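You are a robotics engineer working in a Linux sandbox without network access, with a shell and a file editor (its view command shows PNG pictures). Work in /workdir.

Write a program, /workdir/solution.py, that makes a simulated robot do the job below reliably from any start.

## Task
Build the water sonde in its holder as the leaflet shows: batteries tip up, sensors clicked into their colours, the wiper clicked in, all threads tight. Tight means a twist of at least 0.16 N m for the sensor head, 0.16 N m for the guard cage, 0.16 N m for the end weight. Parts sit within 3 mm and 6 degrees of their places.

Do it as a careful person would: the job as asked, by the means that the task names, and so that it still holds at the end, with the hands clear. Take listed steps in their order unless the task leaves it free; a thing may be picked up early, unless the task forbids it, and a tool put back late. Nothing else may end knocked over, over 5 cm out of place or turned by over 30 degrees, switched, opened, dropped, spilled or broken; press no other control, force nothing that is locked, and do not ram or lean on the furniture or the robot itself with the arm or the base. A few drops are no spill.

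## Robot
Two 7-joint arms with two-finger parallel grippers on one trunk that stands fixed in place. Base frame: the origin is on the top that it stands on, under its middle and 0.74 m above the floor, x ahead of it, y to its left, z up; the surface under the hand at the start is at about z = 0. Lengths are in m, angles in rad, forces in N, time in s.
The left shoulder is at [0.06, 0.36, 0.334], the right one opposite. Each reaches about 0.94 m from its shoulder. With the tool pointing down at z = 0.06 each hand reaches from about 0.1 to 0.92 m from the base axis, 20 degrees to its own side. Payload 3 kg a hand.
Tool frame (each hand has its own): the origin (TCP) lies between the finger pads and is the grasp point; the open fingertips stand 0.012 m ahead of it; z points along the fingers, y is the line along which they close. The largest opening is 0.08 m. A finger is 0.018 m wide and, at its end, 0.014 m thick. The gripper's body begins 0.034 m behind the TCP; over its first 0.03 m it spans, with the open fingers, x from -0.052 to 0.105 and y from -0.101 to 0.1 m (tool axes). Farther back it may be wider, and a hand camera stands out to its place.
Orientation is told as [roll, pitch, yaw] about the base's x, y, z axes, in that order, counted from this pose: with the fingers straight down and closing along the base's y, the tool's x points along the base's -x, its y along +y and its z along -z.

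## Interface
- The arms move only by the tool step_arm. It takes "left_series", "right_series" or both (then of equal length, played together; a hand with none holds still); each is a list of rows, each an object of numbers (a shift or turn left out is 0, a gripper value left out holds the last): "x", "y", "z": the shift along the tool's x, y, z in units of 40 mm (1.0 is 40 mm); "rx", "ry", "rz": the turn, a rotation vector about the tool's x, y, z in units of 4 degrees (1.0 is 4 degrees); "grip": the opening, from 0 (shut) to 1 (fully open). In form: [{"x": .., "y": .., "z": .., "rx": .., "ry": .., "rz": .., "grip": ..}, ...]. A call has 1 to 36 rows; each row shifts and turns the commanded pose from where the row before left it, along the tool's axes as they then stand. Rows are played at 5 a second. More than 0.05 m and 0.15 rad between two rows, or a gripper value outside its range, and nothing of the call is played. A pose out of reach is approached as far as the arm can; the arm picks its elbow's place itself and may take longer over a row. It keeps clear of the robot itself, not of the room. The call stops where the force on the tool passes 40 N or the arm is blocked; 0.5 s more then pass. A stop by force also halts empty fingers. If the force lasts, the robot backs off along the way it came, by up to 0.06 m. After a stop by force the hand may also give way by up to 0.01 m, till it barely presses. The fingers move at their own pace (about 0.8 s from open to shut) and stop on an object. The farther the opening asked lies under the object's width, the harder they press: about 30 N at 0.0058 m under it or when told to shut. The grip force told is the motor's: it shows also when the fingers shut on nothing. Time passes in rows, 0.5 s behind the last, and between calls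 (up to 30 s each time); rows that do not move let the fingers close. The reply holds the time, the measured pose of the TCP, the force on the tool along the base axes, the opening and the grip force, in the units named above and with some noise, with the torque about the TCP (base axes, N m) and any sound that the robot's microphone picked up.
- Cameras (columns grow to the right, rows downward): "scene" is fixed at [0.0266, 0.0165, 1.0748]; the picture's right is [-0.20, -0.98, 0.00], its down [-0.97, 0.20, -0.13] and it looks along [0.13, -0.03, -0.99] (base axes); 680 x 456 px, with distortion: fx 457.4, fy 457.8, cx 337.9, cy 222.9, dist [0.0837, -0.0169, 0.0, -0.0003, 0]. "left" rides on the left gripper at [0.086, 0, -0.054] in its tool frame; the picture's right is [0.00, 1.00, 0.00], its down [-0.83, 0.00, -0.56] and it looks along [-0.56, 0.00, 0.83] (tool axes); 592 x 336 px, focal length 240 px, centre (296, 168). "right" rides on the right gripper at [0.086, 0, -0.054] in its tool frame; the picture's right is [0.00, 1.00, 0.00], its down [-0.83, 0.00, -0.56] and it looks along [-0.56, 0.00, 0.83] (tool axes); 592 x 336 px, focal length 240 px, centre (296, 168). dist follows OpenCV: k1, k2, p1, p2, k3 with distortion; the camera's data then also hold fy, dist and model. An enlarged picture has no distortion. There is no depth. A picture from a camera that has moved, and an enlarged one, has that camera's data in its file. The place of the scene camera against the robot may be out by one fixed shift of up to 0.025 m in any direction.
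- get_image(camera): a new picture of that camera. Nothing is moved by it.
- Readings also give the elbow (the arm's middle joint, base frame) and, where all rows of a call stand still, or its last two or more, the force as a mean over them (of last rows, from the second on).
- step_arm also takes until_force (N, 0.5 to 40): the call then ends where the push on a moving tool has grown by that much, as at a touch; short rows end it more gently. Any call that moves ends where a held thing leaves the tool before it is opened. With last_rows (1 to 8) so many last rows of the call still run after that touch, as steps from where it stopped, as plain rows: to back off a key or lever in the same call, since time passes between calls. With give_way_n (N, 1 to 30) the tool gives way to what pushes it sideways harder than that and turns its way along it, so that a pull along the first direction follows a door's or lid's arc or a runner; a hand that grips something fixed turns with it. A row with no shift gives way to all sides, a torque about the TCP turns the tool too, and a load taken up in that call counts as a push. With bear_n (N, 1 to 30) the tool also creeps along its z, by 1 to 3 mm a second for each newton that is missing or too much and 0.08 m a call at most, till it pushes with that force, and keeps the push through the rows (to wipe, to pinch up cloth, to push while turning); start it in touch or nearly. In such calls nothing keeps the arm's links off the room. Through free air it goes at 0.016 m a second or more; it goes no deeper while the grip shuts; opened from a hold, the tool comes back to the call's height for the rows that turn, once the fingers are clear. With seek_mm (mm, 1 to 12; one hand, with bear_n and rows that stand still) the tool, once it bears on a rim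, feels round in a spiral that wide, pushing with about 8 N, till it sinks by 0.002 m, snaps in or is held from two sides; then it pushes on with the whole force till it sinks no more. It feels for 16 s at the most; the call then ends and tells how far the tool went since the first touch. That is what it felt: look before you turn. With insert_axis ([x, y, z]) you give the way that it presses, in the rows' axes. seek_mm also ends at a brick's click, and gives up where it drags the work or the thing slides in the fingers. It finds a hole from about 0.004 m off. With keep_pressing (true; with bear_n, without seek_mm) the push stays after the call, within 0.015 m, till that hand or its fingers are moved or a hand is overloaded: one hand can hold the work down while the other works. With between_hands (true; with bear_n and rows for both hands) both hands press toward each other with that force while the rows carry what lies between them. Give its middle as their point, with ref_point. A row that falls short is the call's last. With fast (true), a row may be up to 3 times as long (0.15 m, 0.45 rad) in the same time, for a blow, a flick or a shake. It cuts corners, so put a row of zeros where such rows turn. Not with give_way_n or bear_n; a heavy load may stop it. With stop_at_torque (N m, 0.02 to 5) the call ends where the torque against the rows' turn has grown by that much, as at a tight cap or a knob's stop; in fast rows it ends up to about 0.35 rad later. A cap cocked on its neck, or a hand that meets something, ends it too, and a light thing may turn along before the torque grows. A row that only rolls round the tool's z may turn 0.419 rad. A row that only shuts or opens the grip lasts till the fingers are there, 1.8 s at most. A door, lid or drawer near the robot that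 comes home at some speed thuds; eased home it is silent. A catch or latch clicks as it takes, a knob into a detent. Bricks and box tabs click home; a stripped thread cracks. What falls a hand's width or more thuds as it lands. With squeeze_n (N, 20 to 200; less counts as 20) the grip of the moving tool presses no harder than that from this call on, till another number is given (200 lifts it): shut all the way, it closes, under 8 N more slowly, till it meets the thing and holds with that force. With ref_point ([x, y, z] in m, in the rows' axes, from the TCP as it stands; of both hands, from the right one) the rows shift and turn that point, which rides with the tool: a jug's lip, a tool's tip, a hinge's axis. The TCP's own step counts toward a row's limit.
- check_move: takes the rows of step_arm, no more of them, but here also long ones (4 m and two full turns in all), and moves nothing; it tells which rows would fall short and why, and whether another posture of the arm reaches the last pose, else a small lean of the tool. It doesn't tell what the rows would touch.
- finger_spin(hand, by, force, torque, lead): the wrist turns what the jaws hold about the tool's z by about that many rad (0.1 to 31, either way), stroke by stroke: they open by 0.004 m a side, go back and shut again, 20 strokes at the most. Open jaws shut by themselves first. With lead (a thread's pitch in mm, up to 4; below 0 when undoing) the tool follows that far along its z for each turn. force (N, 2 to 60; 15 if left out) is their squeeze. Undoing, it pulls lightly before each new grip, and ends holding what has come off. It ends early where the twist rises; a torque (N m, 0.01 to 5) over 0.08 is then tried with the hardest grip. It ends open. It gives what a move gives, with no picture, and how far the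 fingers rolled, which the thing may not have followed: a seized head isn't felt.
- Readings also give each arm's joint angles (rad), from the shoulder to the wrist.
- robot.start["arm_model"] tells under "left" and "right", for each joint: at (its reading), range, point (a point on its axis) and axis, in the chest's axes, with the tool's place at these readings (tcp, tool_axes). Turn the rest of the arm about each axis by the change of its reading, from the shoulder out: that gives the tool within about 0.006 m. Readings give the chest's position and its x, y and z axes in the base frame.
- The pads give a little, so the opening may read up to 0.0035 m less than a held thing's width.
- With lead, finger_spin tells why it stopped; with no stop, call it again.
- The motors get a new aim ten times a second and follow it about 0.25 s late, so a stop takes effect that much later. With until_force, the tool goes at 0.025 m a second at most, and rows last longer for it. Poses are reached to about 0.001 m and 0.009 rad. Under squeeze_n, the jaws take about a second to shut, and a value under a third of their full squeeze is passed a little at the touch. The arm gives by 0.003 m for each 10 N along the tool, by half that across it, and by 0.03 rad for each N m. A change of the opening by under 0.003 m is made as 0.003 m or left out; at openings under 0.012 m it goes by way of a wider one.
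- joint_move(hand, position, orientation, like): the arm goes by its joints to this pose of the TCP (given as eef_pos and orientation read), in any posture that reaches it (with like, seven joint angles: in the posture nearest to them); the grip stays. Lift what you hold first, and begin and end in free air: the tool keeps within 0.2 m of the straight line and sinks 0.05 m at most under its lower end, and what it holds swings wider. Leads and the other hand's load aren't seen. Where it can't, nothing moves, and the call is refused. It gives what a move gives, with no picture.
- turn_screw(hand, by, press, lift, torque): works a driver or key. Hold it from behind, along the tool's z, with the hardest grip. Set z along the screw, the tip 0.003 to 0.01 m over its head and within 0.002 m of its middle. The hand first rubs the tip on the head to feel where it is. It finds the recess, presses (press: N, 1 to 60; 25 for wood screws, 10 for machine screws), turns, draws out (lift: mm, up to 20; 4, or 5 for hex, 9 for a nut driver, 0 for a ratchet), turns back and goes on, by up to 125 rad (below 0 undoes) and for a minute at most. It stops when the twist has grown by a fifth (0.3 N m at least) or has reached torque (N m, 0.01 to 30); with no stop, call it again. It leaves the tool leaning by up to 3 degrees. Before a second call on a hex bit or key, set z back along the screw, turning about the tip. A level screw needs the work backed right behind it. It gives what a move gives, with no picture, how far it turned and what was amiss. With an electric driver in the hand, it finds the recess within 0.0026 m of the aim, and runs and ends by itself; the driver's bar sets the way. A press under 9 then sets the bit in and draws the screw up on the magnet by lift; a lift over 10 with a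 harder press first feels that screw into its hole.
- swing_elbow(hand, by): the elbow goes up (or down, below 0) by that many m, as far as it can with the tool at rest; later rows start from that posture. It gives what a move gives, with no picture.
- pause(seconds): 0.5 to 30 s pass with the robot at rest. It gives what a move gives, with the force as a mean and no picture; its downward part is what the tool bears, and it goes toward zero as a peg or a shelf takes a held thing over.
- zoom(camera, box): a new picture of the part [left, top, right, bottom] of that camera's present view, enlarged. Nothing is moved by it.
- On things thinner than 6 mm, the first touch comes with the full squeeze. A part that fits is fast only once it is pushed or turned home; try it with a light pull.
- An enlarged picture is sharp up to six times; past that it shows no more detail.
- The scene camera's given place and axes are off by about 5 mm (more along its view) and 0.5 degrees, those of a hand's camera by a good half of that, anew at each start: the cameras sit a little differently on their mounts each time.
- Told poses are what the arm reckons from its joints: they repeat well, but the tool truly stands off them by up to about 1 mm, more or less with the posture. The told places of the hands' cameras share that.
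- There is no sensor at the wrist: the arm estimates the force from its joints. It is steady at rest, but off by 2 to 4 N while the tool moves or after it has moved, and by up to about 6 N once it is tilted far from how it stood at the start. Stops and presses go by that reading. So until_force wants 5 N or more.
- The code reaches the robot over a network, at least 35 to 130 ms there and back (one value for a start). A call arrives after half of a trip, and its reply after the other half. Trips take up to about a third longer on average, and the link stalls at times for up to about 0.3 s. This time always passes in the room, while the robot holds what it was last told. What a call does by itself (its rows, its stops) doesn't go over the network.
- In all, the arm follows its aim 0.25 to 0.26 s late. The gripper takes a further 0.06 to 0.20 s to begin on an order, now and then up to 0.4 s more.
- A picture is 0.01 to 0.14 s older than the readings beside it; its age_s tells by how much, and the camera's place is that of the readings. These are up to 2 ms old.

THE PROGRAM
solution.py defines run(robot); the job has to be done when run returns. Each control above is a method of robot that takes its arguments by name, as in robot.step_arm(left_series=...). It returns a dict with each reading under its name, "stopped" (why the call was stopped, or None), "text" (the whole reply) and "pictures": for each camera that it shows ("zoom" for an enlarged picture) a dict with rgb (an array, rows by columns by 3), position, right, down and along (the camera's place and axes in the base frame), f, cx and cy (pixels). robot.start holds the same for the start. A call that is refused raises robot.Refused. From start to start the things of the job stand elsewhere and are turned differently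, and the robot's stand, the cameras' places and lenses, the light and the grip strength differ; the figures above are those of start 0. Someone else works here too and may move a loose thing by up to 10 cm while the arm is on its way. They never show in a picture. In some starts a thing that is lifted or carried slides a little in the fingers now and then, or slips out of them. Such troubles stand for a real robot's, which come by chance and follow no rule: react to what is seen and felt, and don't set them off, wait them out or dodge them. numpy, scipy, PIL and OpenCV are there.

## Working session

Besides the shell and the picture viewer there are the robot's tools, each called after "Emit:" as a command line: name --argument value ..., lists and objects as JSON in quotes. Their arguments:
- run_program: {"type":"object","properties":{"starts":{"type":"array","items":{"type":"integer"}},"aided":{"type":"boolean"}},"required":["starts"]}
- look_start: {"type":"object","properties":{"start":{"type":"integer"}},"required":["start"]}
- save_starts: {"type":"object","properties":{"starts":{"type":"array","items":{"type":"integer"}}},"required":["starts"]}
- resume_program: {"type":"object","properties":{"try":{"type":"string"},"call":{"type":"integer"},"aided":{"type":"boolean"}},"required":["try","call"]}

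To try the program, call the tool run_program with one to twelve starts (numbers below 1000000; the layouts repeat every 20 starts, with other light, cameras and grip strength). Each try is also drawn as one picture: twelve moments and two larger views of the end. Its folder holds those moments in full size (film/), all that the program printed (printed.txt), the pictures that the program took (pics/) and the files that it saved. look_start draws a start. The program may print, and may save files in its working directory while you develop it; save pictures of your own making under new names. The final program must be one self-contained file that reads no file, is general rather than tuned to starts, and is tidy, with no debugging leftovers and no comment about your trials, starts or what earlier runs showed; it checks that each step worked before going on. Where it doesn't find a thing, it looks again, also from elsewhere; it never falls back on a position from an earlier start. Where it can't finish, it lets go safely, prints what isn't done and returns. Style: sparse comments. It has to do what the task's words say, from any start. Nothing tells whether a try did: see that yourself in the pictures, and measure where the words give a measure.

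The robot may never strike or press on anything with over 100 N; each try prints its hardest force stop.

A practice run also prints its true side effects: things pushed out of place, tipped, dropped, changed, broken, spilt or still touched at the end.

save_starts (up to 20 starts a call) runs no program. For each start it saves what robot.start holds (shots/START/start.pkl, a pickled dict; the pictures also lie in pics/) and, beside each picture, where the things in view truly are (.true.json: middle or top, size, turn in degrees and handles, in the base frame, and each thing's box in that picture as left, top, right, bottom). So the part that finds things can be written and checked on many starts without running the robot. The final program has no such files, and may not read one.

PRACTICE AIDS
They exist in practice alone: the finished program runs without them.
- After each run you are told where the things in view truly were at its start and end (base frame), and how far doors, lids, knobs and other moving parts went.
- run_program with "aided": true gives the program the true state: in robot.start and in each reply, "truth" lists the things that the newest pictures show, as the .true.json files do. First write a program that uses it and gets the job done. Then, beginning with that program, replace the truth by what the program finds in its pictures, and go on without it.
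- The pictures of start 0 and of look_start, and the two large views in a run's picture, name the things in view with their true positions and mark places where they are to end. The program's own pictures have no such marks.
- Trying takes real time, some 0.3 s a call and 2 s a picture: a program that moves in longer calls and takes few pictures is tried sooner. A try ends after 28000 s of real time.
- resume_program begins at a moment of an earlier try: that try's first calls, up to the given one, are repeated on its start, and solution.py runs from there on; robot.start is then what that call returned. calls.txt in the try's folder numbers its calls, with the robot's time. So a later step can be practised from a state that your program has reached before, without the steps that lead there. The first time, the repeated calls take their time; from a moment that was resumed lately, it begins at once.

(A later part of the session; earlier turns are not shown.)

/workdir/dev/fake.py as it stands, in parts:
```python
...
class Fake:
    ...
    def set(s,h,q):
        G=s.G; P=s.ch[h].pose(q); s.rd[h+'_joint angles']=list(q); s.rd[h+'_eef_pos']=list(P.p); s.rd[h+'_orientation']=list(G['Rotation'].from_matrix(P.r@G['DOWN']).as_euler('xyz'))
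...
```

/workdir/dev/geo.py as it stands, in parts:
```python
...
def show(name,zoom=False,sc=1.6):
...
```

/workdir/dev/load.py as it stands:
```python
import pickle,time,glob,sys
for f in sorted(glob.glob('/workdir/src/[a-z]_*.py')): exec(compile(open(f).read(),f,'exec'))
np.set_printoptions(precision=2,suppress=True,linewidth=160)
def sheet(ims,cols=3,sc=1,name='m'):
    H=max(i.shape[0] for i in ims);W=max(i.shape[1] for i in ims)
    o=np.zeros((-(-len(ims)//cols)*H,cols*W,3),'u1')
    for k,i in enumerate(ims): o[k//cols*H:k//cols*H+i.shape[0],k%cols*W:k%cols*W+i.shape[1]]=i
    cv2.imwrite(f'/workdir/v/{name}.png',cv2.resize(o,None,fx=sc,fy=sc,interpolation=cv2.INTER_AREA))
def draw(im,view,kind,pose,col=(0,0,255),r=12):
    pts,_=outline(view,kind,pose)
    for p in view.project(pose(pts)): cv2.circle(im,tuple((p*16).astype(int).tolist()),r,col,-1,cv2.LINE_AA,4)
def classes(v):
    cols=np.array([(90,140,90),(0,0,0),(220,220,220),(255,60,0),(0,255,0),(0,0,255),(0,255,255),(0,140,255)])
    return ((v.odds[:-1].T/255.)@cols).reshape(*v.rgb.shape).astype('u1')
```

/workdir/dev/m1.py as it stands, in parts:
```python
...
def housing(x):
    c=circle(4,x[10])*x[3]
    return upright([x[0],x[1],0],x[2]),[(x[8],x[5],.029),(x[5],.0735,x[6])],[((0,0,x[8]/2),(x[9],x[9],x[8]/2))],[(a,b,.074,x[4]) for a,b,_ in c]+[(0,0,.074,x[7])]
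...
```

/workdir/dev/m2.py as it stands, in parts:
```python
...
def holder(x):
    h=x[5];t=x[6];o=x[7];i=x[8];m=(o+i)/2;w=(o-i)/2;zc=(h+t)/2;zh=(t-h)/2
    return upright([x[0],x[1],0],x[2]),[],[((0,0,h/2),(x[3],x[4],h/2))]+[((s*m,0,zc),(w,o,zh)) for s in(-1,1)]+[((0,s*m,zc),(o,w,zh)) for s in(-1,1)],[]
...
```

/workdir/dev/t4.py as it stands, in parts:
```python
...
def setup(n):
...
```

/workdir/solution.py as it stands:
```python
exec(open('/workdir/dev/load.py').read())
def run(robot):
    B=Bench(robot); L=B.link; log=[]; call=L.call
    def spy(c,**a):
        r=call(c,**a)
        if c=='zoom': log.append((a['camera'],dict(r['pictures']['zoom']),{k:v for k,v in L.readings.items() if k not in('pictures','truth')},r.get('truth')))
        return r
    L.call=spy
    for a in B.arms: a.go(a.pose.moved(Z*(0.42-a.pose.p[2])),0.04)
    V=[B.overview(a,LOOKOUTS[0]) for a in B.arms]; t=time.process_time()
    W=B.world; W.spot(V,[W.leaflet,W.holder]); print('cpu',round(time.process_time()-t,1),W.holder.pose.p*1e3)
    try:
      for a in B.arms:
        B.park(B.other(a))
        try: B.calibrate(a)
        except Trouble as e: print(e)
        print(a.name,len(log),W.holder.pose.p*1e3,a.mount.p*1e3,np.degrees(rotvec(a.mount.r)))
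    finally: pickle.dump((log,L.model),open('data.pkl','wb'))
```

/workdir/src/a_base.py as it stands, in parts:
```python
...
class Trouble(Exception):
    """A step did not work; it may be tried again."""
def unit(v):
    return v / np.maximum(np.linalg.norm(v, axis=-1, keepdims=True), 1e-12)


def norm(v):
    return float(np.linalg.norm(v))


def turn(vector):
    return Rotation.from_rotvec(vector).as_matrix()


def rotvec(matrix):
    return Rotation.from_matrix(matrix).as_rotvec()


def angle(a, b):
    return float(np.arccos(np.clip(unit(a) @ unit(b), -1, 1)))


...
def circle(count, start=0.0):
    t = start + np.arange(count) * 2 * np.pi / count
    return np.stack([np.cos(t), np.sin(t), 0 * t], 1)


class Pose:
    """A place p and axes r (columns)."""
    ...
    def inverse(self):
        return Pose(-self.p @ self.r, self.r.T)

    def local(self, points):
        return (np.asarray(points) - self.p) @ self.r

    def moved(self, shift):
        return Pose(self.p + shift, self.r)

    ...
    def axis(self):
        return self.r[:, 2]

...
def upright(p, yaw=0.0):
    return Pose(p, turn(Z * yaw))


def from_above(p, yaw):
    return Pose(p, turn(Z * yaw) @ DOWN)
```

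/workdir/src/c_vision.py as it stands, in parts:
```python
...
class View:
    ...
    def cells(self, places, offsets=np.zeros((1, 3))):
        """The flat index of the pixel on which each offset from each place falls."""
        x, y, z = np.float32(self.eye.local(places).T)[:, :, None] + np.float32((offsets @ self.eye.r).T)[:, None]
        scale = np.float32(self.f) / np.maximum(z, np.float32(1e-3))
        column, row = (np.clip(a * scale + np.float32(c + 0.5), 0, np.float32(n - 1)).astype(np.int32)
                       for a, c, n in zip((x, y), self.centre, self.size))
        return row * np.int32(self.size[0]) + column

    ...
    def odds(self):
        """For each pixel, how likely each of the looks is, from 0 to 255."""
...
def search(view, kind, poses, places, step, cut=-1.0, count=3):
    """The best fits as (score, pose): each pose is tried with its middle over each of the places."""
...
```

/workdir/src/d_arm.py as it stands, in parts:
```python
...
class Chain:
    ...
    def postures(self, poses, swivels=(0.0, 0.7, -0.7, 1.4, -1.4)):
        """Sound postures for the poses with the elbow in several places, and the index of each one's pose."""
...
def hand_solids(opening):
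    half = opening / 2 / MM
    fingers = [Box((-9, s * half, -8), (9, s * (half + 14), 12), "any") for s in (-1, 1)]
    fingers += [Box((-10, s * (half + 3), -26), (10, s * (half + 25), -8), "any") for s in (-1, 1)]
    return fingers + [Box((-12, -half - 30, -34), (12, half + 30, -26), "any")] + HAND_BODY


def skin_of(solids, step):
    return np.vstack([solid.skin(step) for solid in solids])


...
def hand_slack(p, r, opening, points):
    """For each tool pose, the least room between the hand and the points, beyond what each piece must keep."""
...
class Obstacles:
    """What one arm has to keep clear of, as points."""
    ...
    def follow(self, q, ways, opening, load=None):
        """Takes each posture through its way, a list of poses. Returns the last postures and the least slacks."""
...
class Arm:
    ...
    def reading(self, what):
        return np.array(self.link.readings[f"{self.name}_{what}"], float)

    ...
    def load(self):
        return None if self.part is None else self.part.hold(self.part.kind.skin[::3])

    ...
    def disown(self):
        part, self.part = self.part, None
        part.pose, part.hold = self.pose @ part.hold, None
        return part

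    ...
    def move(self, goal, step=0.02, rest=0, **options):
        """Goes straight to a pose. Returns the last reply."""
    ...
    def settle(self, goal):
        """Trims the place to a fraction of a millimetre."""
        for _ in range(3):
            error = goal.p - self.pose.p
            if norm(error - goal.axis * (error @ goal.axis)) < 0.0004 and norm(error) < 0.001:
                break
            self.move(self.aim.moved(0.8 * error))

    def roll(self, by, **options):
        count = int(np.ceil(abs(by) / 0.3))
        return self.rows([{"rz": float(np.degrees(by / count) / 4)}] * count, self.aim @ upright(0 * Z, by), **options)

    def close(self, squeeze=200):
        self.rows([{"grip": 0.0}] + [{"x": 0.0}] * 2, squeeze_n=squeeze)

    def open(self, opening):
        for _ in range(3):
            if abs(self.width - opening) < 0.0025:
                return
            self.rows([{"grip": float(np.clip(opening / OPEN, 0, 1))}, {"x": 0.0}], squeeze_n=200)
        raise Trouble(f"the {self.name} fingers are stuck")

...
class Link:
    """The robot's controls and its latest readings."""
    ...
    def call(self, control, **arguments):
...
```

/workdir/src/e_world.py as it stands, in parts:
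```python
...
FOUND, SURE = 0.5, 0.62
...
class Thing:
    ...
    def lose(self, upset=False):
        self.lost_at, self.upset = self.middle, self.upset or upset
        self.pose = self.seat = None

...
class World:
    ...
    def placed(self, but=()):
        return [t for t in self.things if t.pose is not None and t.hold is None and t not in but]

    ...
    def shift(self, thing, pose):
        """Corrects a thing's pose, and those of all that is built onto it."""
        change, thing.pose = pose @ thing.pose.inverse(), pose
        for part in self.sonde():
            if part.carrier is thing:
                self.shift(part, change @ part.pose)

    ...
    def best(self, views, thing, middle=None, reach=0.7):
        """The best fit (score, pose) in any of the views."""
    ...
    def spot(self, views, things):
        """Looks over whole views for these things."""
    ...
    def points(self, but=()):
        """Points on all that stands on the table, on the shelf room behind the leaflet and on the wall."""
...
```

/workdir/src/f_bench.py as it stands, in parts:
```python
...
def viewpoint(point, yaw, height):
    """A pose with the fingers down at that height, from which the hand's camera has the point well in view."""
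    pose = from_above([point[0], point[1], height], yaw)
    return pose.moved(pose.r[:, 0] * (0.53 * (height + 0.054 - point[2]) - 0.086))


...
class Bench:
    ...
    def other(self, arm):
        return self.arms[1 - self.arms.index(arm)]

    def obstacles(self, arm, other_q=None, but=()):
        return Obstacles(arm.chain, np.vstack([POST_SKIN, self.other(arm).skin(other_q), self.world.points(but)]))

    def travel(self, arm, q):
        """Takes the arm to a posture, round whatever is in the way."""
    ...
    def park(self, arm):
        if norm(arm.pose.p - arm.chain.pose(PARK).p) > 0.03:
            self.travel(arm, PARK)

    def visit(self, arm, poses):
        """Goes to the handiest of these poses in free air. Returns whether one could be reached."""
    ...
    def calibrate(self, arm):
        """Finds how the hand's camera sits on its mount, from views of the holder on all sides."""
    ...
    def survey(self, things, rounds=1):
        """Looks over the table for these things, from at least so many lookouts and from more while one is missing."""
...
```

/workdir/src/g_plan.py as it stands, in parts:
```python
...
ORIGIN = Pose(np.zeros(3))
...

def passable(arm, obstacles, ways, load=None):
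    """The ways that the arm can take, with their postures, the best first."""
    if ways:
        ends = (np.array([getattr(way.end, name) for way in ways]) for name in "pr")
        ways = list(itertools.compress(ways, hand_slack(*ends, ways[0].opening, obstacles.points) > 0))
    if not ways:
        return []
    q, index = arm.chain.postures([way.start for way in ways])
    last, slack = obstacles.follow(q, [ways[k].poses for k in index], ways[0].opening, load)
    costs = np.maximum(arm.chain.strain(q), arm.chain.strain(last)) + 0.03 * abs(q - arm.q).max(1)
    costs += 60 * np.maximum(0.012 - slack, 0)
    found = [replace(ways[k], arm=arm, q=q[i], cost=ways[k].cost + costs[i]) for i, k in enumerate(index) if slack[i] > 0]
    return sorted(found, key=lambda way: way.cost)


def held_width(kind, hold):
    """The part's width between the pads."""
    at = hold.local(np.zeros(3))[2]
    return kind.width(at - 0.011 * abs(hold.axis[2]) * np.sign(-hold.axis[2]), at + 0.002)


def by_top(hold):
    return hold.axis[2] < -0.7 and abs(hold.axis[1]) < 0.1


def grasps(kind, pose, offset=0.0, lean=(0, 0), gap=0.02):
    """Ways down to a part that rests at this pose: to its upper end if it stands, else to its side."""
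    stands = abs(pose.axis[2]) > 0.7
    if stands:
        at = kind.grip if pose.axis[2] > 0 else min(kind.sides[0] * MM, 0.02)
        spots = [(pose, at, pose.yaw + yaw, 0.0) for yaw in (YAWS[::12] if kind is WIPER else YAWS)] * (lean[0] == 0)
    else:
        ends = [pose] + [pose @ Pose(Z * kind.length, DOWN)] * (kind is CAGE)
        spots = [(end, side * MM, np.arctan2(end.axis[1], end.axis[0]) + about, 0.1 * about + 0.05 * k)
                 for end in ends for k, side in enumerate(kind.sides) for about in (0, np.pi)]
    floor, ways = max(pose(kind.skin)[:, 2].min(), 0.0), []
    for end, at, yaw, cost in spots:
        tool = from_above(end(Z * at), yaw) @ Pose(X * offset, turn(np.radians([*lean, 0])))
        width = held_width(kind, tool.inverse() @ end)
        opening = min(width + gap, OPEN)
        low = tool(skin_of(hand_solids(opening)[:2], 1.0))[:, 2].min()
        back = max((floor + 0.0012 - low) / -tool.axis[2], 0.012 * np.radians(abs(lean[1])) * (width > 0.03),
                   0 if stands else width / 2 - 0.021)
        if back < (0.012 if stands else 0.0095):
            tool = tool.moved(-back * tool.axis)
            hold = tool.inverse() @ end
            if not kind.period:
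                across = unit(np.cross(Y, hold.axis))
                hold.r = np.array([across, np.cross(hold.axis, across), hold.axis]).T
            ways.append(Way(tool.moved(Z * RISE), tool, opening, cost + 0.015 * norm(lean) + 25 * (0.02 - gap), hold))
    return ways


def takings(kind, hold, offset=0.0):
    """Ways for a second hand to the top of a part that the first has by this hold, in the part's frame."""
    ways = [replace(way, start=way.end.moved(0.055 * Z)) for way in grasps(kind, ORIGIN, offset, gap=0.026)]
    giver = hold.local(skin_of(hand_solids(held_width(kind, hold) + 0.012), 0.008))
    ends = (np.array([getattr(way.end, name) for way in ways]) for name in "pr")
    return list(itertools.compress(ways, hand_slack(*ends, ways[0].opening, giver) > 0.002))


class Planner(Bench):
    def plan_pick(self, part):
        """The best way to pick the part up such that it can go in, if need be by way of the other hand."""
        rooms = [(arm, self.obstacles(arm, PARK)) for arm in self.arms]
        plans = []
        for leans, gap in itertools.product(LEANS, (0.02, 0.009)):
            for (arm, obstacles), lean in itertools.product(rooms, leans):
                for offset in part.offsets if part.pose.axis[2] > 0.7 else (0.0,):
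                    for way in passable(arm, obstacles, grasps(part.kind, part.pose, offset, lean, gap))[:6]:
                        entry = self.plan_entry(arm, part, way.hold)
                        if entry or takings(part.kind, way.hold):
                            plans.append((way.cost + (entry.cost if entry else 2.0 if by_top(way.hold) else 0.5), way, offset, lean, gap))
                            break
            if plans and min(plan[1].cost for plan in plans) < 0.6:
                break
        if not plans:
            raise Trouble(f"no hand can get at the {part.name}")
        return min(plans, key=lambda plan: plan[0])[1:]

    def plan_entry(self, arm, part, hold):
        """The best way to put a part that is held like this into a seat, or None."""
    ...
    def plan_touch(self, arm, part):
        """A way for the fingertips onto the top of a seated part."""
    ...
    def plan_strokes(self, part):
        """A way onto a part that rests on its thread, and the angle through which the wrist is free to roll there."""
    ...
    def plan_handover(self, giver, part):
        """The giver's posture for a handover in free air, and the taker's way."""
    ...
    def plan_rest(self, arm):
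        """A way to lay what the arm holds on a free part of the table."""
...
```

```bash
cd /workdir && cat > src/h_job.py <<'E'


# ---------------------------------------------------------------- the job

TOUCH, PRESS = 8, 20         # N
TWIST = 0.55                 # N m as read; the reading may be 0.15 too high
PLAY = 0.0018                # how far from its seat's height a part may be felt


def fit_held(views, arm, part):
    """Measures how a part sits between the fingers, where it may have slid."""
    kind, tool, fits = part.kind, arm.pose, []
    slack = [0.8, 0.3, 2.5, 0.4, 2, 3 * (kind.period > 0)] if by_top(part.hold) else [2.5, 1, 2, 3 * (kind.period > 0), 3, 1]
    for slide, tilt in [(0, 0)] + list(itertools.product((0, 0.005), (0, 0.1, -0.1)))[1:]:
        guess = (tool @ part.hold).moved(-slide * Z).turned(turn(tool.r[:, 1] * tilt), tool.p)
        pose, share, _ = fit_edges(views, kind, guess, slack, frame=tool)
        fits.append((share + 0.04 * (slide == tilt == 0), pose))
    part.hold = tool.inverse() @ max(fits, key=lambda fit: fit[0])[1]


def read_rings(view, pose):
    """The sensor head's pose with the turn that its coloured rings show."""
    rings = [(hole + circle(16) * 6.4) * MM + Z * HEAD.length for hole in SENSOR_HOLES]
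    fits = []
    for turned in (pose @ upright(0 * Z, yaw) for yaw in np.arange(90) * np.pi / 45):
        fits.append((np.mean([view.odds[LOOKS[colour]][view.cells(turned(ring))] for colour, ring in zip(SENSOR_COLOURS, rings)]), turned))
    score, pose = max(fits, key=lambda fit: fit[0])
    if score < 0.3 * 255:
        raise Trouble("the colours of the sensor head are not clear")
    return pose


class Job(Planner):
    def prepare(self):
        world = self.world
        for arm in self.arms:
            arm.go(arm.pose.moved(Z * max(0.42 - arm.pose.p[2], 0.01)), 0.04)
        self.survey([world.leaflet, world.holder])
        if world.leaflet.pose is None or world.holder.pose is None:
            raise Trouble("the holder and the leaflet were not both found")
        for arm in self.arms:
            self.park(self.other(arm))
            self.calibrate(arm)
        self.survey(world.things)

    def approach(self, way):
        """Brings an arm to the start of a way."""
        arm = way.arm
        if self.other(arm).part is None:
            self.park(self.other(arm))
        self.travel(arm, way.q)
        arm.way = way
        if arm.part is None:
            arm.open(way.opening)
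        return arm

    @staticmethod
    def leave(arm):
        """Takes the hand back out the way it came in."""
        out = unit(arm.way.start.p - arm.way.end.p)
        if (left := (arm.way.start.p - arm.pose.p) @ out) > 0.002:
            arm.move(arm.aim.moved(out * left), 0.012)
        arm.way = None

    def look(self, arm, points, but=()):
        view = arm.look(points)
        view.screens += [(t.kind.bodies, t.pose) for t in self.world.placed(but) if norm(t.middle - points.mean(0)) < 0.2]
        return view

    # ---- picking up

    def locate(self, arm, part):
        """Measures a loose part under the hand."""
        view = self.look(arm, np.vstack([part.skin[::9] + 0.025 * side for side in circle(4)]), [part])
        score, pose = self.world.best([view], part, part.middle, 0.025)
        if score < FOUND:
            part.lose()
            raise Trouble(f"the {part.name} is not where it was")
        turns = part.kind.period > 0 or abs(pose.axis[2]) < 0.7
        part.pose = fit_edges([view], part.kind, pose, [2, 2, 0, 0, 0, 4 * turns])[0]

    def seize(self, arm, part, way):
        """Goes in to a grasp and shuts the fingers on the part."""
        arm.go(way.end.moved(unit(way.start.p - way.end.p) * norm(arm.way.start.p - arm.way.end.p)))
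        arm.way = way
        arm.move(way.end, 0.005, until_force=TOUCH)
        if norm(arm.pose.p - way.end.p) > 0.003:
            raise Trouble(f"something is in the way to the {part.name}")
        arm.close()
        if not -0.004 < arm.width - held_width(part.kind, way.hold) < 0.002:
            raise Trouble(f"the fingers missed the {part.name}")

    def fetch(self, part):
        for _ in range(3):
            way, *style = self.plan_pick(part)
            arm = self.approach(way)
            if part.seat is None:
                self.locate(arm, part)
            near = [new for new in grasps(part.kind, part.pose, *style) if norm(new.end.p - way.end.p) < 0.012
                    and norm(rotvec(new.end.r.T @ way.end.r)) < 0.14 and new.hold.axis @ way.hold.axis > 0.9]
            if near and self.obstacles(arm).follow(arm.q[None], [near[0].poses], near[0].opening)[1][0] > 0:
                self.seize(arm, part, near[0])
                arm.part, part.hold, part.seat = part, near[0].hold, None
                return self.leave(arm)
        raise Trouble(f"the {part.name} keeps moving")

    def hand_over(self, giver, part):
        q, way = self.plan_handover(giver, part)
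        self.park(way.arm)
        self.travel(giver, q)
        taker = self.approach(way)
        skin = giver.pose(giver.load)
        views = [taker.look(skin), giver.look(skin)]
        for view, arm in zip(views, (giver, taker)):
            view.screens.append((hand_solids(arm.width), arm.pose))
        before = giver.pose @ part.hold
        fit_held(views, giver, part)
        change = giver.pose @ part.hold @ before.inverse()
        self.seize(taker, part, replace(way, start=change @ way.start, end=change @ way.end))
        giver.disown()
        taker.part, part.hold = part, way.hold
        giver.way = Way(giver.aim.moved(-0.06 * giver.aim.axis), giver.aim, giver.width + 0.014)
        giver.open(giver.way.opening)
        self.leave(giver)
        taker.way = None
        self.park(giver)
        return taker

    # ---- putting in

    def gauge(self, arm, part):
        """Measures the held part and what it goes onto in one picture."""
        carrier = part.carrier
        view = self.look(arm, np.vstack([arm.pose(arm.load), carrier.skin[::3]]), [carrier])
        view.screens.append((carrier.kind.bodies, carrier.pose))
        fit_held([view], arm, part)
        view.screens[-1] = (part.kind.bodies, arm.pose @ part.hold)
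        pose, share, _ = fit_edges([view], carrier.kind, carrier.pose, [1.5, 1.5, 0, 0, 0, 2 * (carrier.kind.period > 0)])
        if share > 0.25:
            self.world.shift(carrier, pose)

    def insert(self, arm, part):
        """Lowers the held part into its seat and lets go of it."""
        if (way := self.plan_entry(arm, part, part.hold)) is None:
            arm = self.hand_over(arm, part)
            if (way := self.plan_entry(arm, part, part.hold)) is None:
                raise Trouble(f"the {part.name} cannot be brought to its place")
        self.approach(way)
        carrier = part.carrier
        mouth = carrier.kind.length - way.seat.p[2]
        entered = max(mouth - 0.003, 0.0075)

        def tool(height, aside=0.0):
            return carrier.pose @ way.seat.moved(Z * height + aside * unit(way.seat.p * [1, 1, 0])) @ part.hold.inverse()

        def height():
            return carrier.pose.local((arm.pose @ part.hold).p)[2] - way.seat.p[2]

        self.gauge(arm, part)
        arm.go(tool(height(), 0.003))
        for attempt in range(4):
            arm.move(tool(mouth + 0.005, 0.003 * (attempt == 0)), 0.005, until_force=TOUCH if attempt == 0 else 40)
            self.gauge(arm, part)
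            over = tool(max(height(), mouth + 0.004))
            arm.move(over)
            arm.settle(over)
            arm.move(tool(-0.002), 0.0025, until_force=TOUCH)
            if height() > entered and attempt > 0:
                arm.rows([{"x": 0.0}] * 5, bear_n=10, seek_mm=5, insert_axis=(-Z @ arm.pose.r).tolist())
            if height() < entered:
                arm.disown().seat = way.seat
                arm.open(way.opening)
                return self.leave(arm) or arm
        raise Trouble(f"the {part.name} does not go in")

    def screw(self, part):
        """Turns a part home, stroke by stroke, till it resists."""
        way, sweep = self.plan_strokes(part)
        arm = self.approach(way)
        arm.move(way.end, 0.005, until_force=TOUCH)
        if norm(arm.pose.p - way.end.p) > 0.003:
            raise Trouble(f"something is in the way to the {part.name}")
        first, tight = arm.q[6], False
        for _ in range(int(32 / sweep) + 1):
            arm.settle(Pose(way.end.p, arm.aim.r))
            arm.close(20)
            arm.move(arm.aim.moved(-0.0015 * Z))
            for _ in range(4):
                if tight or (left := sweep - abs(arm.q[6] - first)) < 0.1:
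                    break
                tight = bool(arm.roll(left, stop_at_torque=0.25)["stopped"]) and self.tighten(arm)
            arm.open(way.opening)
            if tight:
                self.leave(arm)
                part.pose = part.carrier.pose @ part.seat
                return arm
            arm.roll(-abs(arm.q[6] - first))
        raise Trouble(f"the {part.name} does not get tight")

    @staticmethod
    def tighten(arm):
        for step in [0.008] * 5 + [0.02] * 4:
            if arm.reading("moment")[2] > TWIST:
                return True
            arm.roll(step)
        return False

    def press_home(self, arm, part):
        """Feels for the top of a seated part with the fingertips, and presses it down unless it is home."""
        way = self.plan_touch(arm, part)
        self.approach(way)
        arm.move(way.end.moved(-0.006 * Z), 0.0025, until_force=TOUCH)
        felt = arm.reading("force")[2] > 4
        if felt and (part.joint == "click" or part.joint == "push" and arm.pose.p[2] > way.end.p[2] + PLAY):
            arm.move(Pose(np.append(arm.aim.p[:2], way.end.p[2] - 0.009), arm.aim.r), 0.0012, until_force=PRESS)
        high = arm.pose.p[2] - way.end.p[2]
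        self.leave(arm)
        if not felt:
            part.lose(upset=True)
            raise Trouble(f"the {part.name} is not in its seat")
        part.pose = (part.carrier.pose @ part.seat).moved(Z * max(high, 0) * (high > PLAY))
        if high > PLAY:
            raise Trouble(f"the {part.name} stands {high / MM:.0f} mm too high")

    def inspect_head(self, arm):
        head = self.world.head
        if not self.visit(arm, [viewpoint(head.middle + 0.03 * Z, yaw, 0.22) for yaw in YAWS[::3]]):
            raise Trouble("the sensor head cannot be looked at")
        view = self.look(arm, head.skin, [head])
        head.pose = fit_edges([view], HEAD, read_rings(view, head.pose), [1.5, 1.5, 0, 0, 0, 4])[0]
        head.seat = head.carrier.pose.inverse() @ head.pose

    def build(self, part):
        """Gets one part into its place, starting again from wherever a mishap leaves it."""
        searches = 0
        for _ in range(8):
            try:
                if part.pose is None:
                    searches += 1
                    self.search(part, searches)
                if part.hold is None:
                    self.fetch(part)
                arm = self.insert(next(arm for arm in self.arms if arm.part is part), part)
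                if part.joint == "thread":
                    arm = self.screw(part)
                self.press_home(arm, part)
                if part is self.world.head:
                    self.inspect_head(arm)
                part.built = True
                return
            except Trouble as trouble:
                print(f"Trying again: {trouble}.")
                self.withdraw()
        raise Trouble(f"the {part.name} could not be fitted")

    def withdraw(self):
        for arm in sorted(self.arms, key=lambda arm: arm.part is not None):
            for _ in range(2):
                with suppress(Trouble):
                    if arm.way is not None and arm.part is None:
                        arm.open(max(arm.way.opening, arm.width))
                    if arm.way is not None:
                        self.leave(arm)

    def finish(self):
        """Lays down whatever is still held and takes the hands away."""
        for arm in self.arms:
            if arm.part is not None:
                with suppress(Trouble):
                    self.approach(self.plan_rest(arm))
                    arm.move(arm.way.end.moved(-0.01 * Z), 0.004, until_force=TOUCH)
                    arm.disown()
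        self.withdraw()
        for arm in self.arms:
            with suppress(Trouble):
                self.park(arm)


def run(robot):
    job = Job(robot)
    try:
        job.prepare()
        for part in job.world.parts:
            job.build(part)
    except Trouble as trouble:
        print(f"Stopped: {trouble}.")
    job.finish()
    missing = [part.name for part in job.world.parts if not part.built]
    print("Not done: " + ", ".join(missing) + "." if missing else "The sonde is built.")
E
cat > dev/hooks.py <<'E'


# ================= dev hooks =================
import pickle, time, functools, traceback
np.set_printoptions(precision=1, suppress=True, linewidth=200)
_LOG = open('log.txt', 'w'); _FITS = open('fits.pkl', 'wb'); _S = dict(n=0, depth=0, truth=None, pic=0, job=None)
_KN = {'battery housing':HOUSING,'green battery':BATTERY,'drying capsule':CAPSULE,'sensor head':HEAD,'acidity sensor':SENSORS[0],'conductivity sensor':SENSORS[1],'oxygen sensor':SENSORS[2],'turbidity sensor':SENSORS[3],'wiper':WIPER,'guard cage':CAGE,'end weight':WEIGHT}
def _log(*a):
    j = _S['job']; print(f"[{_S['n']} {j.link.readings['clock'] if j else 0:.0f}s]", *a, file=_LOG, flush=True)
_call = Link.call
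def _spy(self, control, **a):
    _S['n'] += 1
    try: r = _call(self, control, **a)
    except Refused as e: _log('REFUSED', control, str(e)[:200]); raise
    if control == 'zoom': _S['truth'] = r.get('truth'); _S['pic'] += 1
    elif control != 'pause':
        h = a.get('hand') or ('left' if 'left_series' in a else 'right')
        rows = a.get(h + '_series', [])
        if r['stopped'] or r.get('heard') or any('rz' in x and len(x) == 1 for x in rows) or 'seek_mm' in a:
            _log('   ', h[0], control, len(rows), {k: v for k, v in a.items() if k in ('until_force','seek_mm','stop_at_torque')} or '', 'p', np.array(r[h+'_eef_pos'])*1e3, 'F', np.array(r[h+'_force']), 'Mz', r[h+'_moment'][2], 'q7', r[h+'_joint angles'][6], 'w', r[h+'_width'], (r['stopped'] or '')[:70], r.get('heard') or '')
    return r
Link.call = _spy
def _terr(kind, pose):
    T = [x for x in _S['truth'] or [] if _KN.get(x['name']) is kind]
    if not T: return ''
    m = pose(kind.middle); x = min(T, key=lambda x: norm(m - x['centre']))
    return f"err {(m - x['centre'])*1e3} tilt {np.degrees(angle(pose.axis, Z)):.1f}/{x['tilt']} yaw {np.degrees(pose.yaw):.0f}/{x['yaw']:.0f}"
def _kname(kind): return next((k for k, v in _KN.items() if v is kind), 'holder')
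_fit = fit_edges
def fit_edges(views, kind, pose, slack, frame=None, **k):
    r = _fit(views, kind, pose, slack, frame, **k)
    if not _S.get('quiet'):
        _log('  fit', _S['pic'], _kname(kind), f'{r[1]:.2f} moved', (r[0](kind.middle) - pose(kind.middle))*1e3, _terr(kind, r[0])); _dump(views, kind, pose, r[0])
    else: _S['quiet'].append(round(r[1], 2))
    return r
def _dump(views, kind, before, after, **k):
    names = {id(kk.bodies): n for n, kk in _KN.items()}
    pickle.dump(dict(pic=_S['pic'], kind=_kname(kind), before=(before.p, before.r), after=(after.p, after.r), truth=_S['truth'], **k,
        views=[(v.eye.p, v.eye.r, v.f, v.centre, [([(type(s).__name__, s.centre, s.half) for s in so], p.p, p.r) for so, p in v.screens]) for v in views]), _FITS); _FITS.flush()
_held = fit_held
def fit_held(views, arm, part):
    _S['quiet'] = [0]; b = part.hold
    try: _held(views, arm, part)
    finally: sh = _S.pop('quiet')[1:]
    _log('  held', _S['pic'], part.name, sh[:7], 'hold', part.hold.p*1e3, 'd', (part.hold.p - b.p)*1e3, 'deg', np.degrees(rotvec(part.hold.r @ b.r.T)), _terr(part.kind, arm.pose @ part.hold))
    _dump(views, part.kind, arm.pose @ b, arm.pose @ part.hold, tool=(arm.pose.p, arm.pose.r))
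def _wrap(cls, name, show=None):
    f = getattr(cls, name)
    @functools.wraps(f)
    def g(self, *a, **k):
        t = time.process_time(); arg = ' '.join(getattr(x, 'name', '') for x in a).strip()
        if show is None: _log(name, arg)
        try: r = f(self, *a, **k)
        except Trouble as e:
            if not getattr(e, 'seen', 0): _log('!! TROUBLE in', name, ':', e); e.seen = 1
            raise
        if show: _log(' ', name, arg, show(r), f'cpu {time.process_time()-t:.1f}')
        return r
    setattr(cls, name, g)
def _way(w): return f"{w.arm.name} end {w.end.p*1e3} yaw {np.degrees(np.arctan2(-w.end.r[1,0],-w.end.r[0,0])):.0f} cost {w.cost:.2f} q {w.q}"
for _n in 'build search survey calibrate hand_over screw press_home finish'.split(): _wrap(Job, _n)
for _n in 'fetch insert'.split(): _wrap(Job, _n, False)
_wrap(Job, 'plan_pick', lambda r: _way(r[0]) + str(r[1:]))
_wrap(Job, 'plan_strokes', lambda r: _way(r[0]) + f' sweep {r[1]:.1f}')
_wrap(Job, 'plan_handover', lambda r: _way(r[1]) + f' giver {r[0]}')
_wrap(World, 'best', lambda r: f'{r[0]:.2f} ' + ('' if r[1] is None else f'{r[1].p*1e3} up {r[1].axis[2]:.0f}'))
_init = Job.__init__
def _i(self, robot): _init(self, robot); _S['job'] = self
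Job.__init__ = _i
_prep = Job.prepare
def _p(self):
    _prep(self)
    pickle.dump(([(None if t.pose is None else (t.pose.p, t.pose.r), t.kind.length) for t in self.world.things], self.link.model, [a.q for a in self.arms]), open('world.pkl', 'wb'))
Job.prepare = _p
_run = run
def run(robot):
    try: _run(robot)
    except Exception: _log(traceback.format_exc()); raise
    finally: _log('END cpu', round(time.process_time()))
E
cat > dev/build.py <<'E'
import glob,sys
s=''.join(open(f).read() for f in sorted(glob.glob('/workdir/src/[a-z]_*.py')))
for extra in sys.argv[1:]: s+=open(f'/workdir/dev/{extra}.py').read()
open('/workdir/solution.py','w').write(s); compile(s,'s','exec'); print(len(s.splitlines()),'lines')
E
cat > dev/x_survey.py <<'E'
def _run(robot):
    job=Job(robot); job.prepare(); print([t.name for t in job.world.things if t.pose is None])
E
sed -i '/thing.score = score/d' src/e_world.py; python3 dev/build.py hooks x_survey && mkdir -p /tmp/w && cd /tmp/w && python3 - <<'E'
import runpy,sys; sys.path.insert(0,'/workdir/dev')
from fake import Fake
G=runpy.run_path('/workdir/solution.py'); F=Fake(0,G); G['run'](F)
E
tail -5 /tmp/w/log.txt
```

```text
1806 lines
  File "/workdir/solution.py", line 1476, in prepare
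    raise Trouble("the holder and the leaflet were not both found")
<run_path>.Trouble: the holder and the leaflet were not both found

[44 0s] END cpu 3Traceback (most recent call last):
  File "<stdin>", line 3, in <module>
  File "/workdir/solution.py", line 1802, in run
    try: _run(robot)
         ~~~~^^^^^^^
  File "/workdir/solution.py", line 1806, in _run
    job=Job(robot); job.prepare(); print([t.name for t in job.world.things if t.pose is None])
                    ~~~~~~~~~~~^^
  File "/workdir/solution.py", line 1797, in _p
    _prep(self)
    ~~~~~^^^^^^
  File "/workdir/solution.py", line 1476, in prepare
    raise Trouble("the holder and the leaflet were not both found")
<run_path>.Trouble: the holder and the leaflet were not both found
```

```bash
cd /workdir && mkdir -p worlds && cat > dev/w1.py <<'E'
exec(open('dev/t4.py').read().rsplit("if __name__",1)[0])
for n in (40,42,44,45,48,53):
    B,log,T,view,mosaic=setup(n); V=[mosaic(0),mosaic(4)]; W=B.world; W.spot(V,W.things)
    pickle.dump(([(None if t.pose is None else (t.pose.p,t.pose.r),t.kind.length) for t in W.things],B.link.model,None),open(f'worlds/{n%20}.pkl','wb')); print(n,[t.name for t in W.things if t.pose is None])
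E
cat > dev/p2.py <<'E'
# planner test on saved worlds
exec(open('dev/load.py').read()); sys.path.insert(0,'dev')
from fake import Fake
def world_job(n):
    things,model,_=pickle.load(open(f'worlds/{n}.pkl','rb'))
    F=Fake(n,globals()); J=Job(F)
    for t,(p,l) in zip(J.world.things,things):
        t.pose=None if p is None else Pose(*p)
        if t.name=='block' and l<.025: t.kind=BLOCKS[0]
    for a in J.arms: F.set(a.name,PARK)
    J.link.call('pause',seconds=0)
    return F,J
def at(J,F,way):
    arm=J.approach(way); arm.aim=arm.pose; arm.go(way.end); return arm
def play(n):
    F,J=world_job(n); out=[]; t0=time.time()
    for part in J.world.parts:
        try:
            way,*style=J.plan_pick(part); arm=at(J,F,way); arm.open(held_width(part.kind,way.hold)); arm.part,part.hold=part,way.hold; J.leave(arm)
            s=f"{part.name[:3]}:{arm.name[0]}{way.cost:.1f}"+(str(style[1]) if any(style[1]) else '')+('g' if style[2]<.02 else '')
            e=J.plan_entry(arm,part,part.hold)
            if e is None:
                q,w=J.plan_handover(arm,part); J.travel(arm,q); tk=at(J,F,w); arm.disown(); tk.part,part.hold=part,w.hold; tk.open(held_width(part.kind,w.hold))
                arm.aim=arm.pose; arm.go(arm.aim.moved(-.06*arm.aim.axis)); J.park(arm); arm=tk; s+=f">z{w.end.p[2]:.2f},{w.cost:.1f}"; e=J.plan_entry(arm,part,part.hold)
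            at(J,F,e); arm.disown().seat=e.seat; arm.open(e.opening); J.leave(arm); s+=f"/{e.cost:.1f}"
            if part.joint=='thread':
                w,sw=J.plan_strokes(part); arm=at(J,F,w); arm.roll(sw); J.leave(arm); s+=f" {arm.name[0]}{sw:.1f}"
            at(J,F,J.plan_touch(arm,part)); J.leave(arm)
            if part is J.world.head: J.world.shift(part,part.pose@upright(0*Z,n*1.0))
            out.append(s)
        except Trouble as e:
            out.append(f'!!{part.name}: {e}'); break
    print(n,*out,f'sim {F.t:.0f}s cpu {time.time()-t0:.0f}',flush=True)
if __name__=='__main__':
    for n in sys.argv[1:]: play(int(n))
E
python3 dev/w1.py && (python3 dev/p2.py 0 4 8 & python3 dev/p2.py 2 5 13; wait)
```

```text
40 []
42 []
44 []
45 []
48 []
53 []
0 bat:r1.0(0, -15)/0.1 dry:r0.2/0.0 bat:r0.2/0.5 bat:r0.2/0.5 bat:l0.2/0.5 bat:r0.2/0.5 sen:r0.8(0, -15)/0.0 r5.3 red:l0.6/-0.1 yel:l0.3/-0.1 gre:l0.2/-0.1 whi:l0.2/0.1 !!wiper: no hand can get at the wiper sim 253s cpu 13
2 bat:r0.6/0.0 dry:r0.4/0.0 bat:r0.2/0.5 bat:r0.2/0.5 bat:r0.2/0.5 bat:r0.5/0.9 sen:r0.7/0.0 r5.3 red:l0.5/0.1 yel:l0.3/0.0 gre:l0.2/-0.1 whi:l0.2/0.4 wip:l0.9>z0.21,0.4/0.5 !!guard cage: the left hand cannot take over the guard cage sim 296s cpu 14
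5 bat:r0.6/0.0 dry:l0.2/0.1 !!battery: no hand can get at the battery sim 46s cpu 5
13 bat:l0.6/0.0 dry:r0.2/0.2 bat:r0.2/0.5 bat:l0.2/0.5 !!battery: no hand can get at the battery sim 94s cpu 10
4 bat:r0.8/0.2 dry:l0.2/0.0 bat:l0.2/0.5 bat:l0.2/0.5 bat:l0.2/0.5 bat:r0.5/0.8 sen:l0.7/0.0 l5.3 red:l1.3(0, 30)/-0.1 yel:r0.5(0, 15)/-0.0 gre:r0.7(0, -30)/0.2 whi:l0.5(0, -15)/0.2 wip:r0.2>z0.22,0.3/0.5 !!guard cage: the right hand cannot take over the guard cage sim 325s cpu 25
8 bat:l0.6/0.0 dry:r0.2/0.0 bat:r0.2/0.5 bat:r0.2/0.5 bat:r0.4/0.5 !!battery: no hand can get at the battery sim 107s cpu 15
```

```bash
cd /workdir && python3 - <<'E'
def sub(f,a,b):
    s=open(f).read(); assert a in s,(f,a); open(f,'w').write(s.replace(a,b,1))
sub('src/g_plan.py','''def passable(arm, obstacles, ways, load=None):
    """The ways that the arm can take, with their postures, the best first."""
    if ways:
        ends = (np.array([getattr(way.end, name) for way in ways]) for name in "pr")
        ways = list(itertools.compress(ways, hand_slack(*ends, ways[0].opening, obstacles.points) > 0))
    if not ways:
        return []
''','''def clear_of(points, ways, back=0.0):
    """The ways on which the hand keeps clear of these points at their end, or so far before it."""
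    if not ways:
        return []
    p = np.array([way.end.p + back * unit(way.start.p - way.end.p) for way in ways])
    return list(itertools.compress(ways, hand_slack(p, np.array([way.end.r for way in ways]), ways[0].opening, points) > 0))


def passable(arm, obstacles, ways, load=None):
    """The ways that the arm can take, with their postures, the best first."""
    if not (ways := clear_of(obstacles.points, ways)):
        return []
''')
sub('src/g_plan.py','''25 * (0.02 - gap), hold))
    return ways
''','''25 * (0.02 - gap), hold))
    return clear_of(pose(kind.skin), clear_of(pose(kind.skin), ways), 0.015)
''')
sub('src/g_plan.py','''    giver = hold.local(skin_of(hand_solids(held_width(kind, hold) + 0.012), 0.008))
    ends = (np.array([getattr(way.end, name) for way in ways]) for name in "pr")
    return list(itertools.compress(ways, hand_slack(*ends, ways[0].opening, giver) > 0.002))
''','''    return clear_of(hold.local(skin_of(hand_solids(held_width(kind, hold) + 0.012), 0.008)), ways)
''')
sub('src/g_plan.py','rooms = [(arm, self.obstacles(arm, PARK)) for','rooms = [(arm, self.obstacles(arm, PARK, [part])) for')
sub('src/g_plan.py','25 * (0.02 - gap)','25 * max(0.02 - gap, 0)')
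sub('src/h_job.py','if near and self.obstacles(arm).follow(','if near and self.obstacles(arm, but=[part]).follow(')
E
cat > /tmp/d.py <<'E'
exec(open('dev/p2.py').read().rsplit("if __name__",1)[0])
for n in (5,13,8,0):
    F,J=world_job(n); W=J.world; print(n,'holder',W.holder.pose.p,'leaf',W.leaflet.pose.p,[b.pose.p[:2] for b in W.batteries],W.wiper.middle,W.wiper.pose.axis)
    W.housing.seat=Pose([0,0,.008]); W.housing.pose=W.holder.pose@W.housing.seat; W.capsule.seat=Pose([0,0,.04]); W.capsule.pose=W.housing.pose@W.capsule.seat
    for b in W.batteries:
        print('  ',[len(passable(a,J.obstacles(a,PARK,[b]),grasps(BATTERY,b.pose,.003))) for a in J.arms],end='')
    b=W.batteries[0]; S=b.seats
    for k in range(4):
        b.seats=S[k:k+1]; print([(lambda e:e and round(e.cost,1))(J.plan_entry(a,b,grasps(BATTERY,ORIGIN,o)[0].hold)) for a in J.arms for o in (.003,-.003)],end='')
    print()
for g in grasps(CAGE,ORIGIN,gap=.026)[:1]: print(g.hold.p,g.hold.r,g.opening,held_width(CAGE,g.hold))
E
python3 /tmp/d.py
```

```text
5 holder [0.39 0.15 0.  ] leaf [0.59 0.04 0.  ] [array([0.17, 0.49]), array([0.48, 0.21]), array([0.41, 0.56]), array([0.42, 0.25])] [0.21 0.07 0.01] [-0.75  0.67  0.02]
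   [0, 0]   [52, 50]   [94, 0]   [40, 32][np.float64(0.5), np.float64(0.5), np.float64(0.5), np.float64(0.5)][np.float64(0.7), np.float64(0.7), np.float64(0.6), np.float64(0.8)][np.float64(0.8), np.float64(0.7), np.float64(0.5), np.float64(0.5)][np.float64(0.6), np.float64(0.9), np.float64(0.5), np.float64(0.5)]
13 holder [ 0.28 -0.05  0.  ] leaf [0.5  0.04 0.  ] [array([0.36, 0.19]), array([0.43, 0.09]), array([0.16, 0.24]), array([ 0.15, -0.01])] [ 0.43 -0.18  0.01] [0.48 0.88 0.02]
   [75, 85]   [25, 25]   [0, 0]   [3, 6][np.float64(0.5), np.float64(0.5), np.float64(0.5), np.float64(0.6)][np.float64(0.5), np.float64(0.5), np.float64(0.6), np.float64(0.9)][np.float64(0.5), np.float64(0.5), np.float64(0.8), np.float64(0.8)][np.float64(0.6), np.float64(0.9), np.float64(0.9), np.float64(0.8)]
8 holder [ 0.29 -0.01  0.  ] leaf [0.46 0.05 0.  ] [array([0.39, 0.15]), array([0.22, 0.15]), array([0.15, 0.13]), array([0.36, 0.41])] [0.15 0.04 0.01] [-0.76 -0.65  0.02]
   [16, 17]   [0, 60]   [0, 42]   [0, 0][np.float64(0.5), np.float64(0.5), np.float64(0.5), np.float64(0.5)][np.float64(0.5), np.float64(0.5), np.float64(0.6), np.float64(0.9)][np.float64(0.5), np.float64(0.5), np.float64(0.5), np.float64(0.5)][np.float64(0.6), np.float64(0.9), np.float64(0.5), np.float64(0.5)]
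0 holder [ 0.28 -0.    0.  ] leaf [ 0.49 -0.03  0.  ] [array([0.45, 0.22]), array([ 0.43, -0.02]), array([0.38, 0.04]), array([0.23, 0.2 ])] [ 0.2  -0.37  0.01] [0.67 0.74 0.02]
   [50, 48]   [30, 29]   [43, 43]   [0, 74][np.float64(0.5), np.float64(0.5), np.float64(0.5), np.float64(0.5)][np.float64(0.5), np.float64(0.5), np.float64(0.6), np.float64(0.9)][np.float64(0.5), np.float64(0.5), np.float64(0.5), np.float64(0.5)][np.float64(0.6), np.float64(0.9), np.float64(0.5), np.float64(0.5)]
[0.   0.   0.09] [[-1.  0.  0.]
 [ 0.  1.  0.]
 [ 0.  0. -1.]] 0.08 0.058
```

```bash
cd /workdir && cat > /tmp/d.py <<'E'
exec(open('dev/p2.py').read().rsplit("if __name__",1)[0])
F,J=world_job(8); a=J.arms[0]; c=a.chain; print(c.low,c.high); print(c.points-c.shoulder, c.tcp-c.shoulder,c.at)
O=Obstacles(c,POST_SKIN)
for z in (.014,.05,.14):
  for lean in (0,.3,.6):
    o=[]
    for r in (.14,.17,.2,.23,.26,.29,.32,.35,.4):
        P=[from_above([.06+r,.36,z],y) for y in YAWS[::3]]; P=[p.turned(turn(Y*lean),p.p) for p in P]
        q,i=c.postures(P); s=O.slack(q,.03) if len(q) else np.array([])
        o.append(f'{r}:{len(q)}/{(s>0).sum()}')
    print(z,lean,*o)
q,i=c.postures([from_above([.41,.36,.05],0)]); print(q)
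E
python3 /tmp/d.py
```

```text
[-2.86 -1.73 -2.86  0.1  -2.86 -0.58 -3.65] [2.86 1.73 2.86 3.04 2.86 3.12 2.08]
[[ 0.    0.    0.  ]
 [ 0.    0.    0.  ]
 [ 0.   -0.    0.32]
 [ 0.08 -0.03  0.32]
 [ 0.43 -0.17  0.19]
 [ 0.43 -0.17  0.19]
 [ 0.51 -0.2   0.08]] [ 0.51 -0.2  -0.02] [ 0.29  0.01  0.08  2.1  -0.    1.04  0.37]
0.014 0 0.14:0/0 0.17:0/0 0.2:0/0 0.23:0/0 0.26:0/0 0.29:0/0 0.32:35/35 0.35:37/37 0.4:35/35
0.014 0.3 0.14:0/0 0.17:0/0 0.2:0/0 0.23:30/0 0.26:35/0 0.29:35/0 0.32:37/0 0.35:37/0 0.4:37/0
0.014 0.6 0.14:0/0 0.17:37/0 0.2:35/0 0.23:37/0 0.26:37/0 0.29:37/0 0.32:37/0 0.35:37/0 0.4:37/0
0.05 0 0.14:0/0 0.17:0/0 0.2:0/0 0.23:0/0 0.26:0/0 0.29:14/14 0.32:37/37 0.35:37/37 0.4:37/37
0.05 0.3 0.14:0/0 0.17:0/0 0.2:0/0 0.23:0/0 0.26:35/35 0.29:37/37 0.32:37/37 0.35:37/37 0.4:37/37
0.05 0.6 0.14:0/0 0.17:0/0 0.2:35/35 0.23:37/37 0.26:37/37 0.29:36/36 0.32:37/37 0.35:37/37 0.4:37/37
0.14 0 0.14:0/0 0.17:0/0 0.2:0/0 0.23:0/0 0.26:0/0 0.29:0/0 0.32:37/37 0.35:37/37 0.4:35/35
0.14 0.3 0.14:0/0 0.17:0/0 0.2:0/0 0.23:0/0 0.26:37/37 0.29:37/37 0.32:35/35 0.35:35/35 0.4:35/35
0.14 0.6 0.14:0/0 0.17:0/0 0.2:37/37 0.23:35/35 0.26:35/35 0.29:35/35 0.32:35/35 0.35:35/35 0.4:35/35
[[-0.    0.18  0.    2.85  0.    0.11 -0.  ]
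 [-0.43  0.2   0.31  2.83 -0.47  0.13  0.34]
 [ 0.43  0.2  -0.31  2.83  0.47  0.13 -0.34]
 [-0.67  0.23  0.5   2.81 -0.71  0.17  0.51]
 [ 0.68  0.23 -0.5   2.81  0.71  0.17 -0.51]]
```

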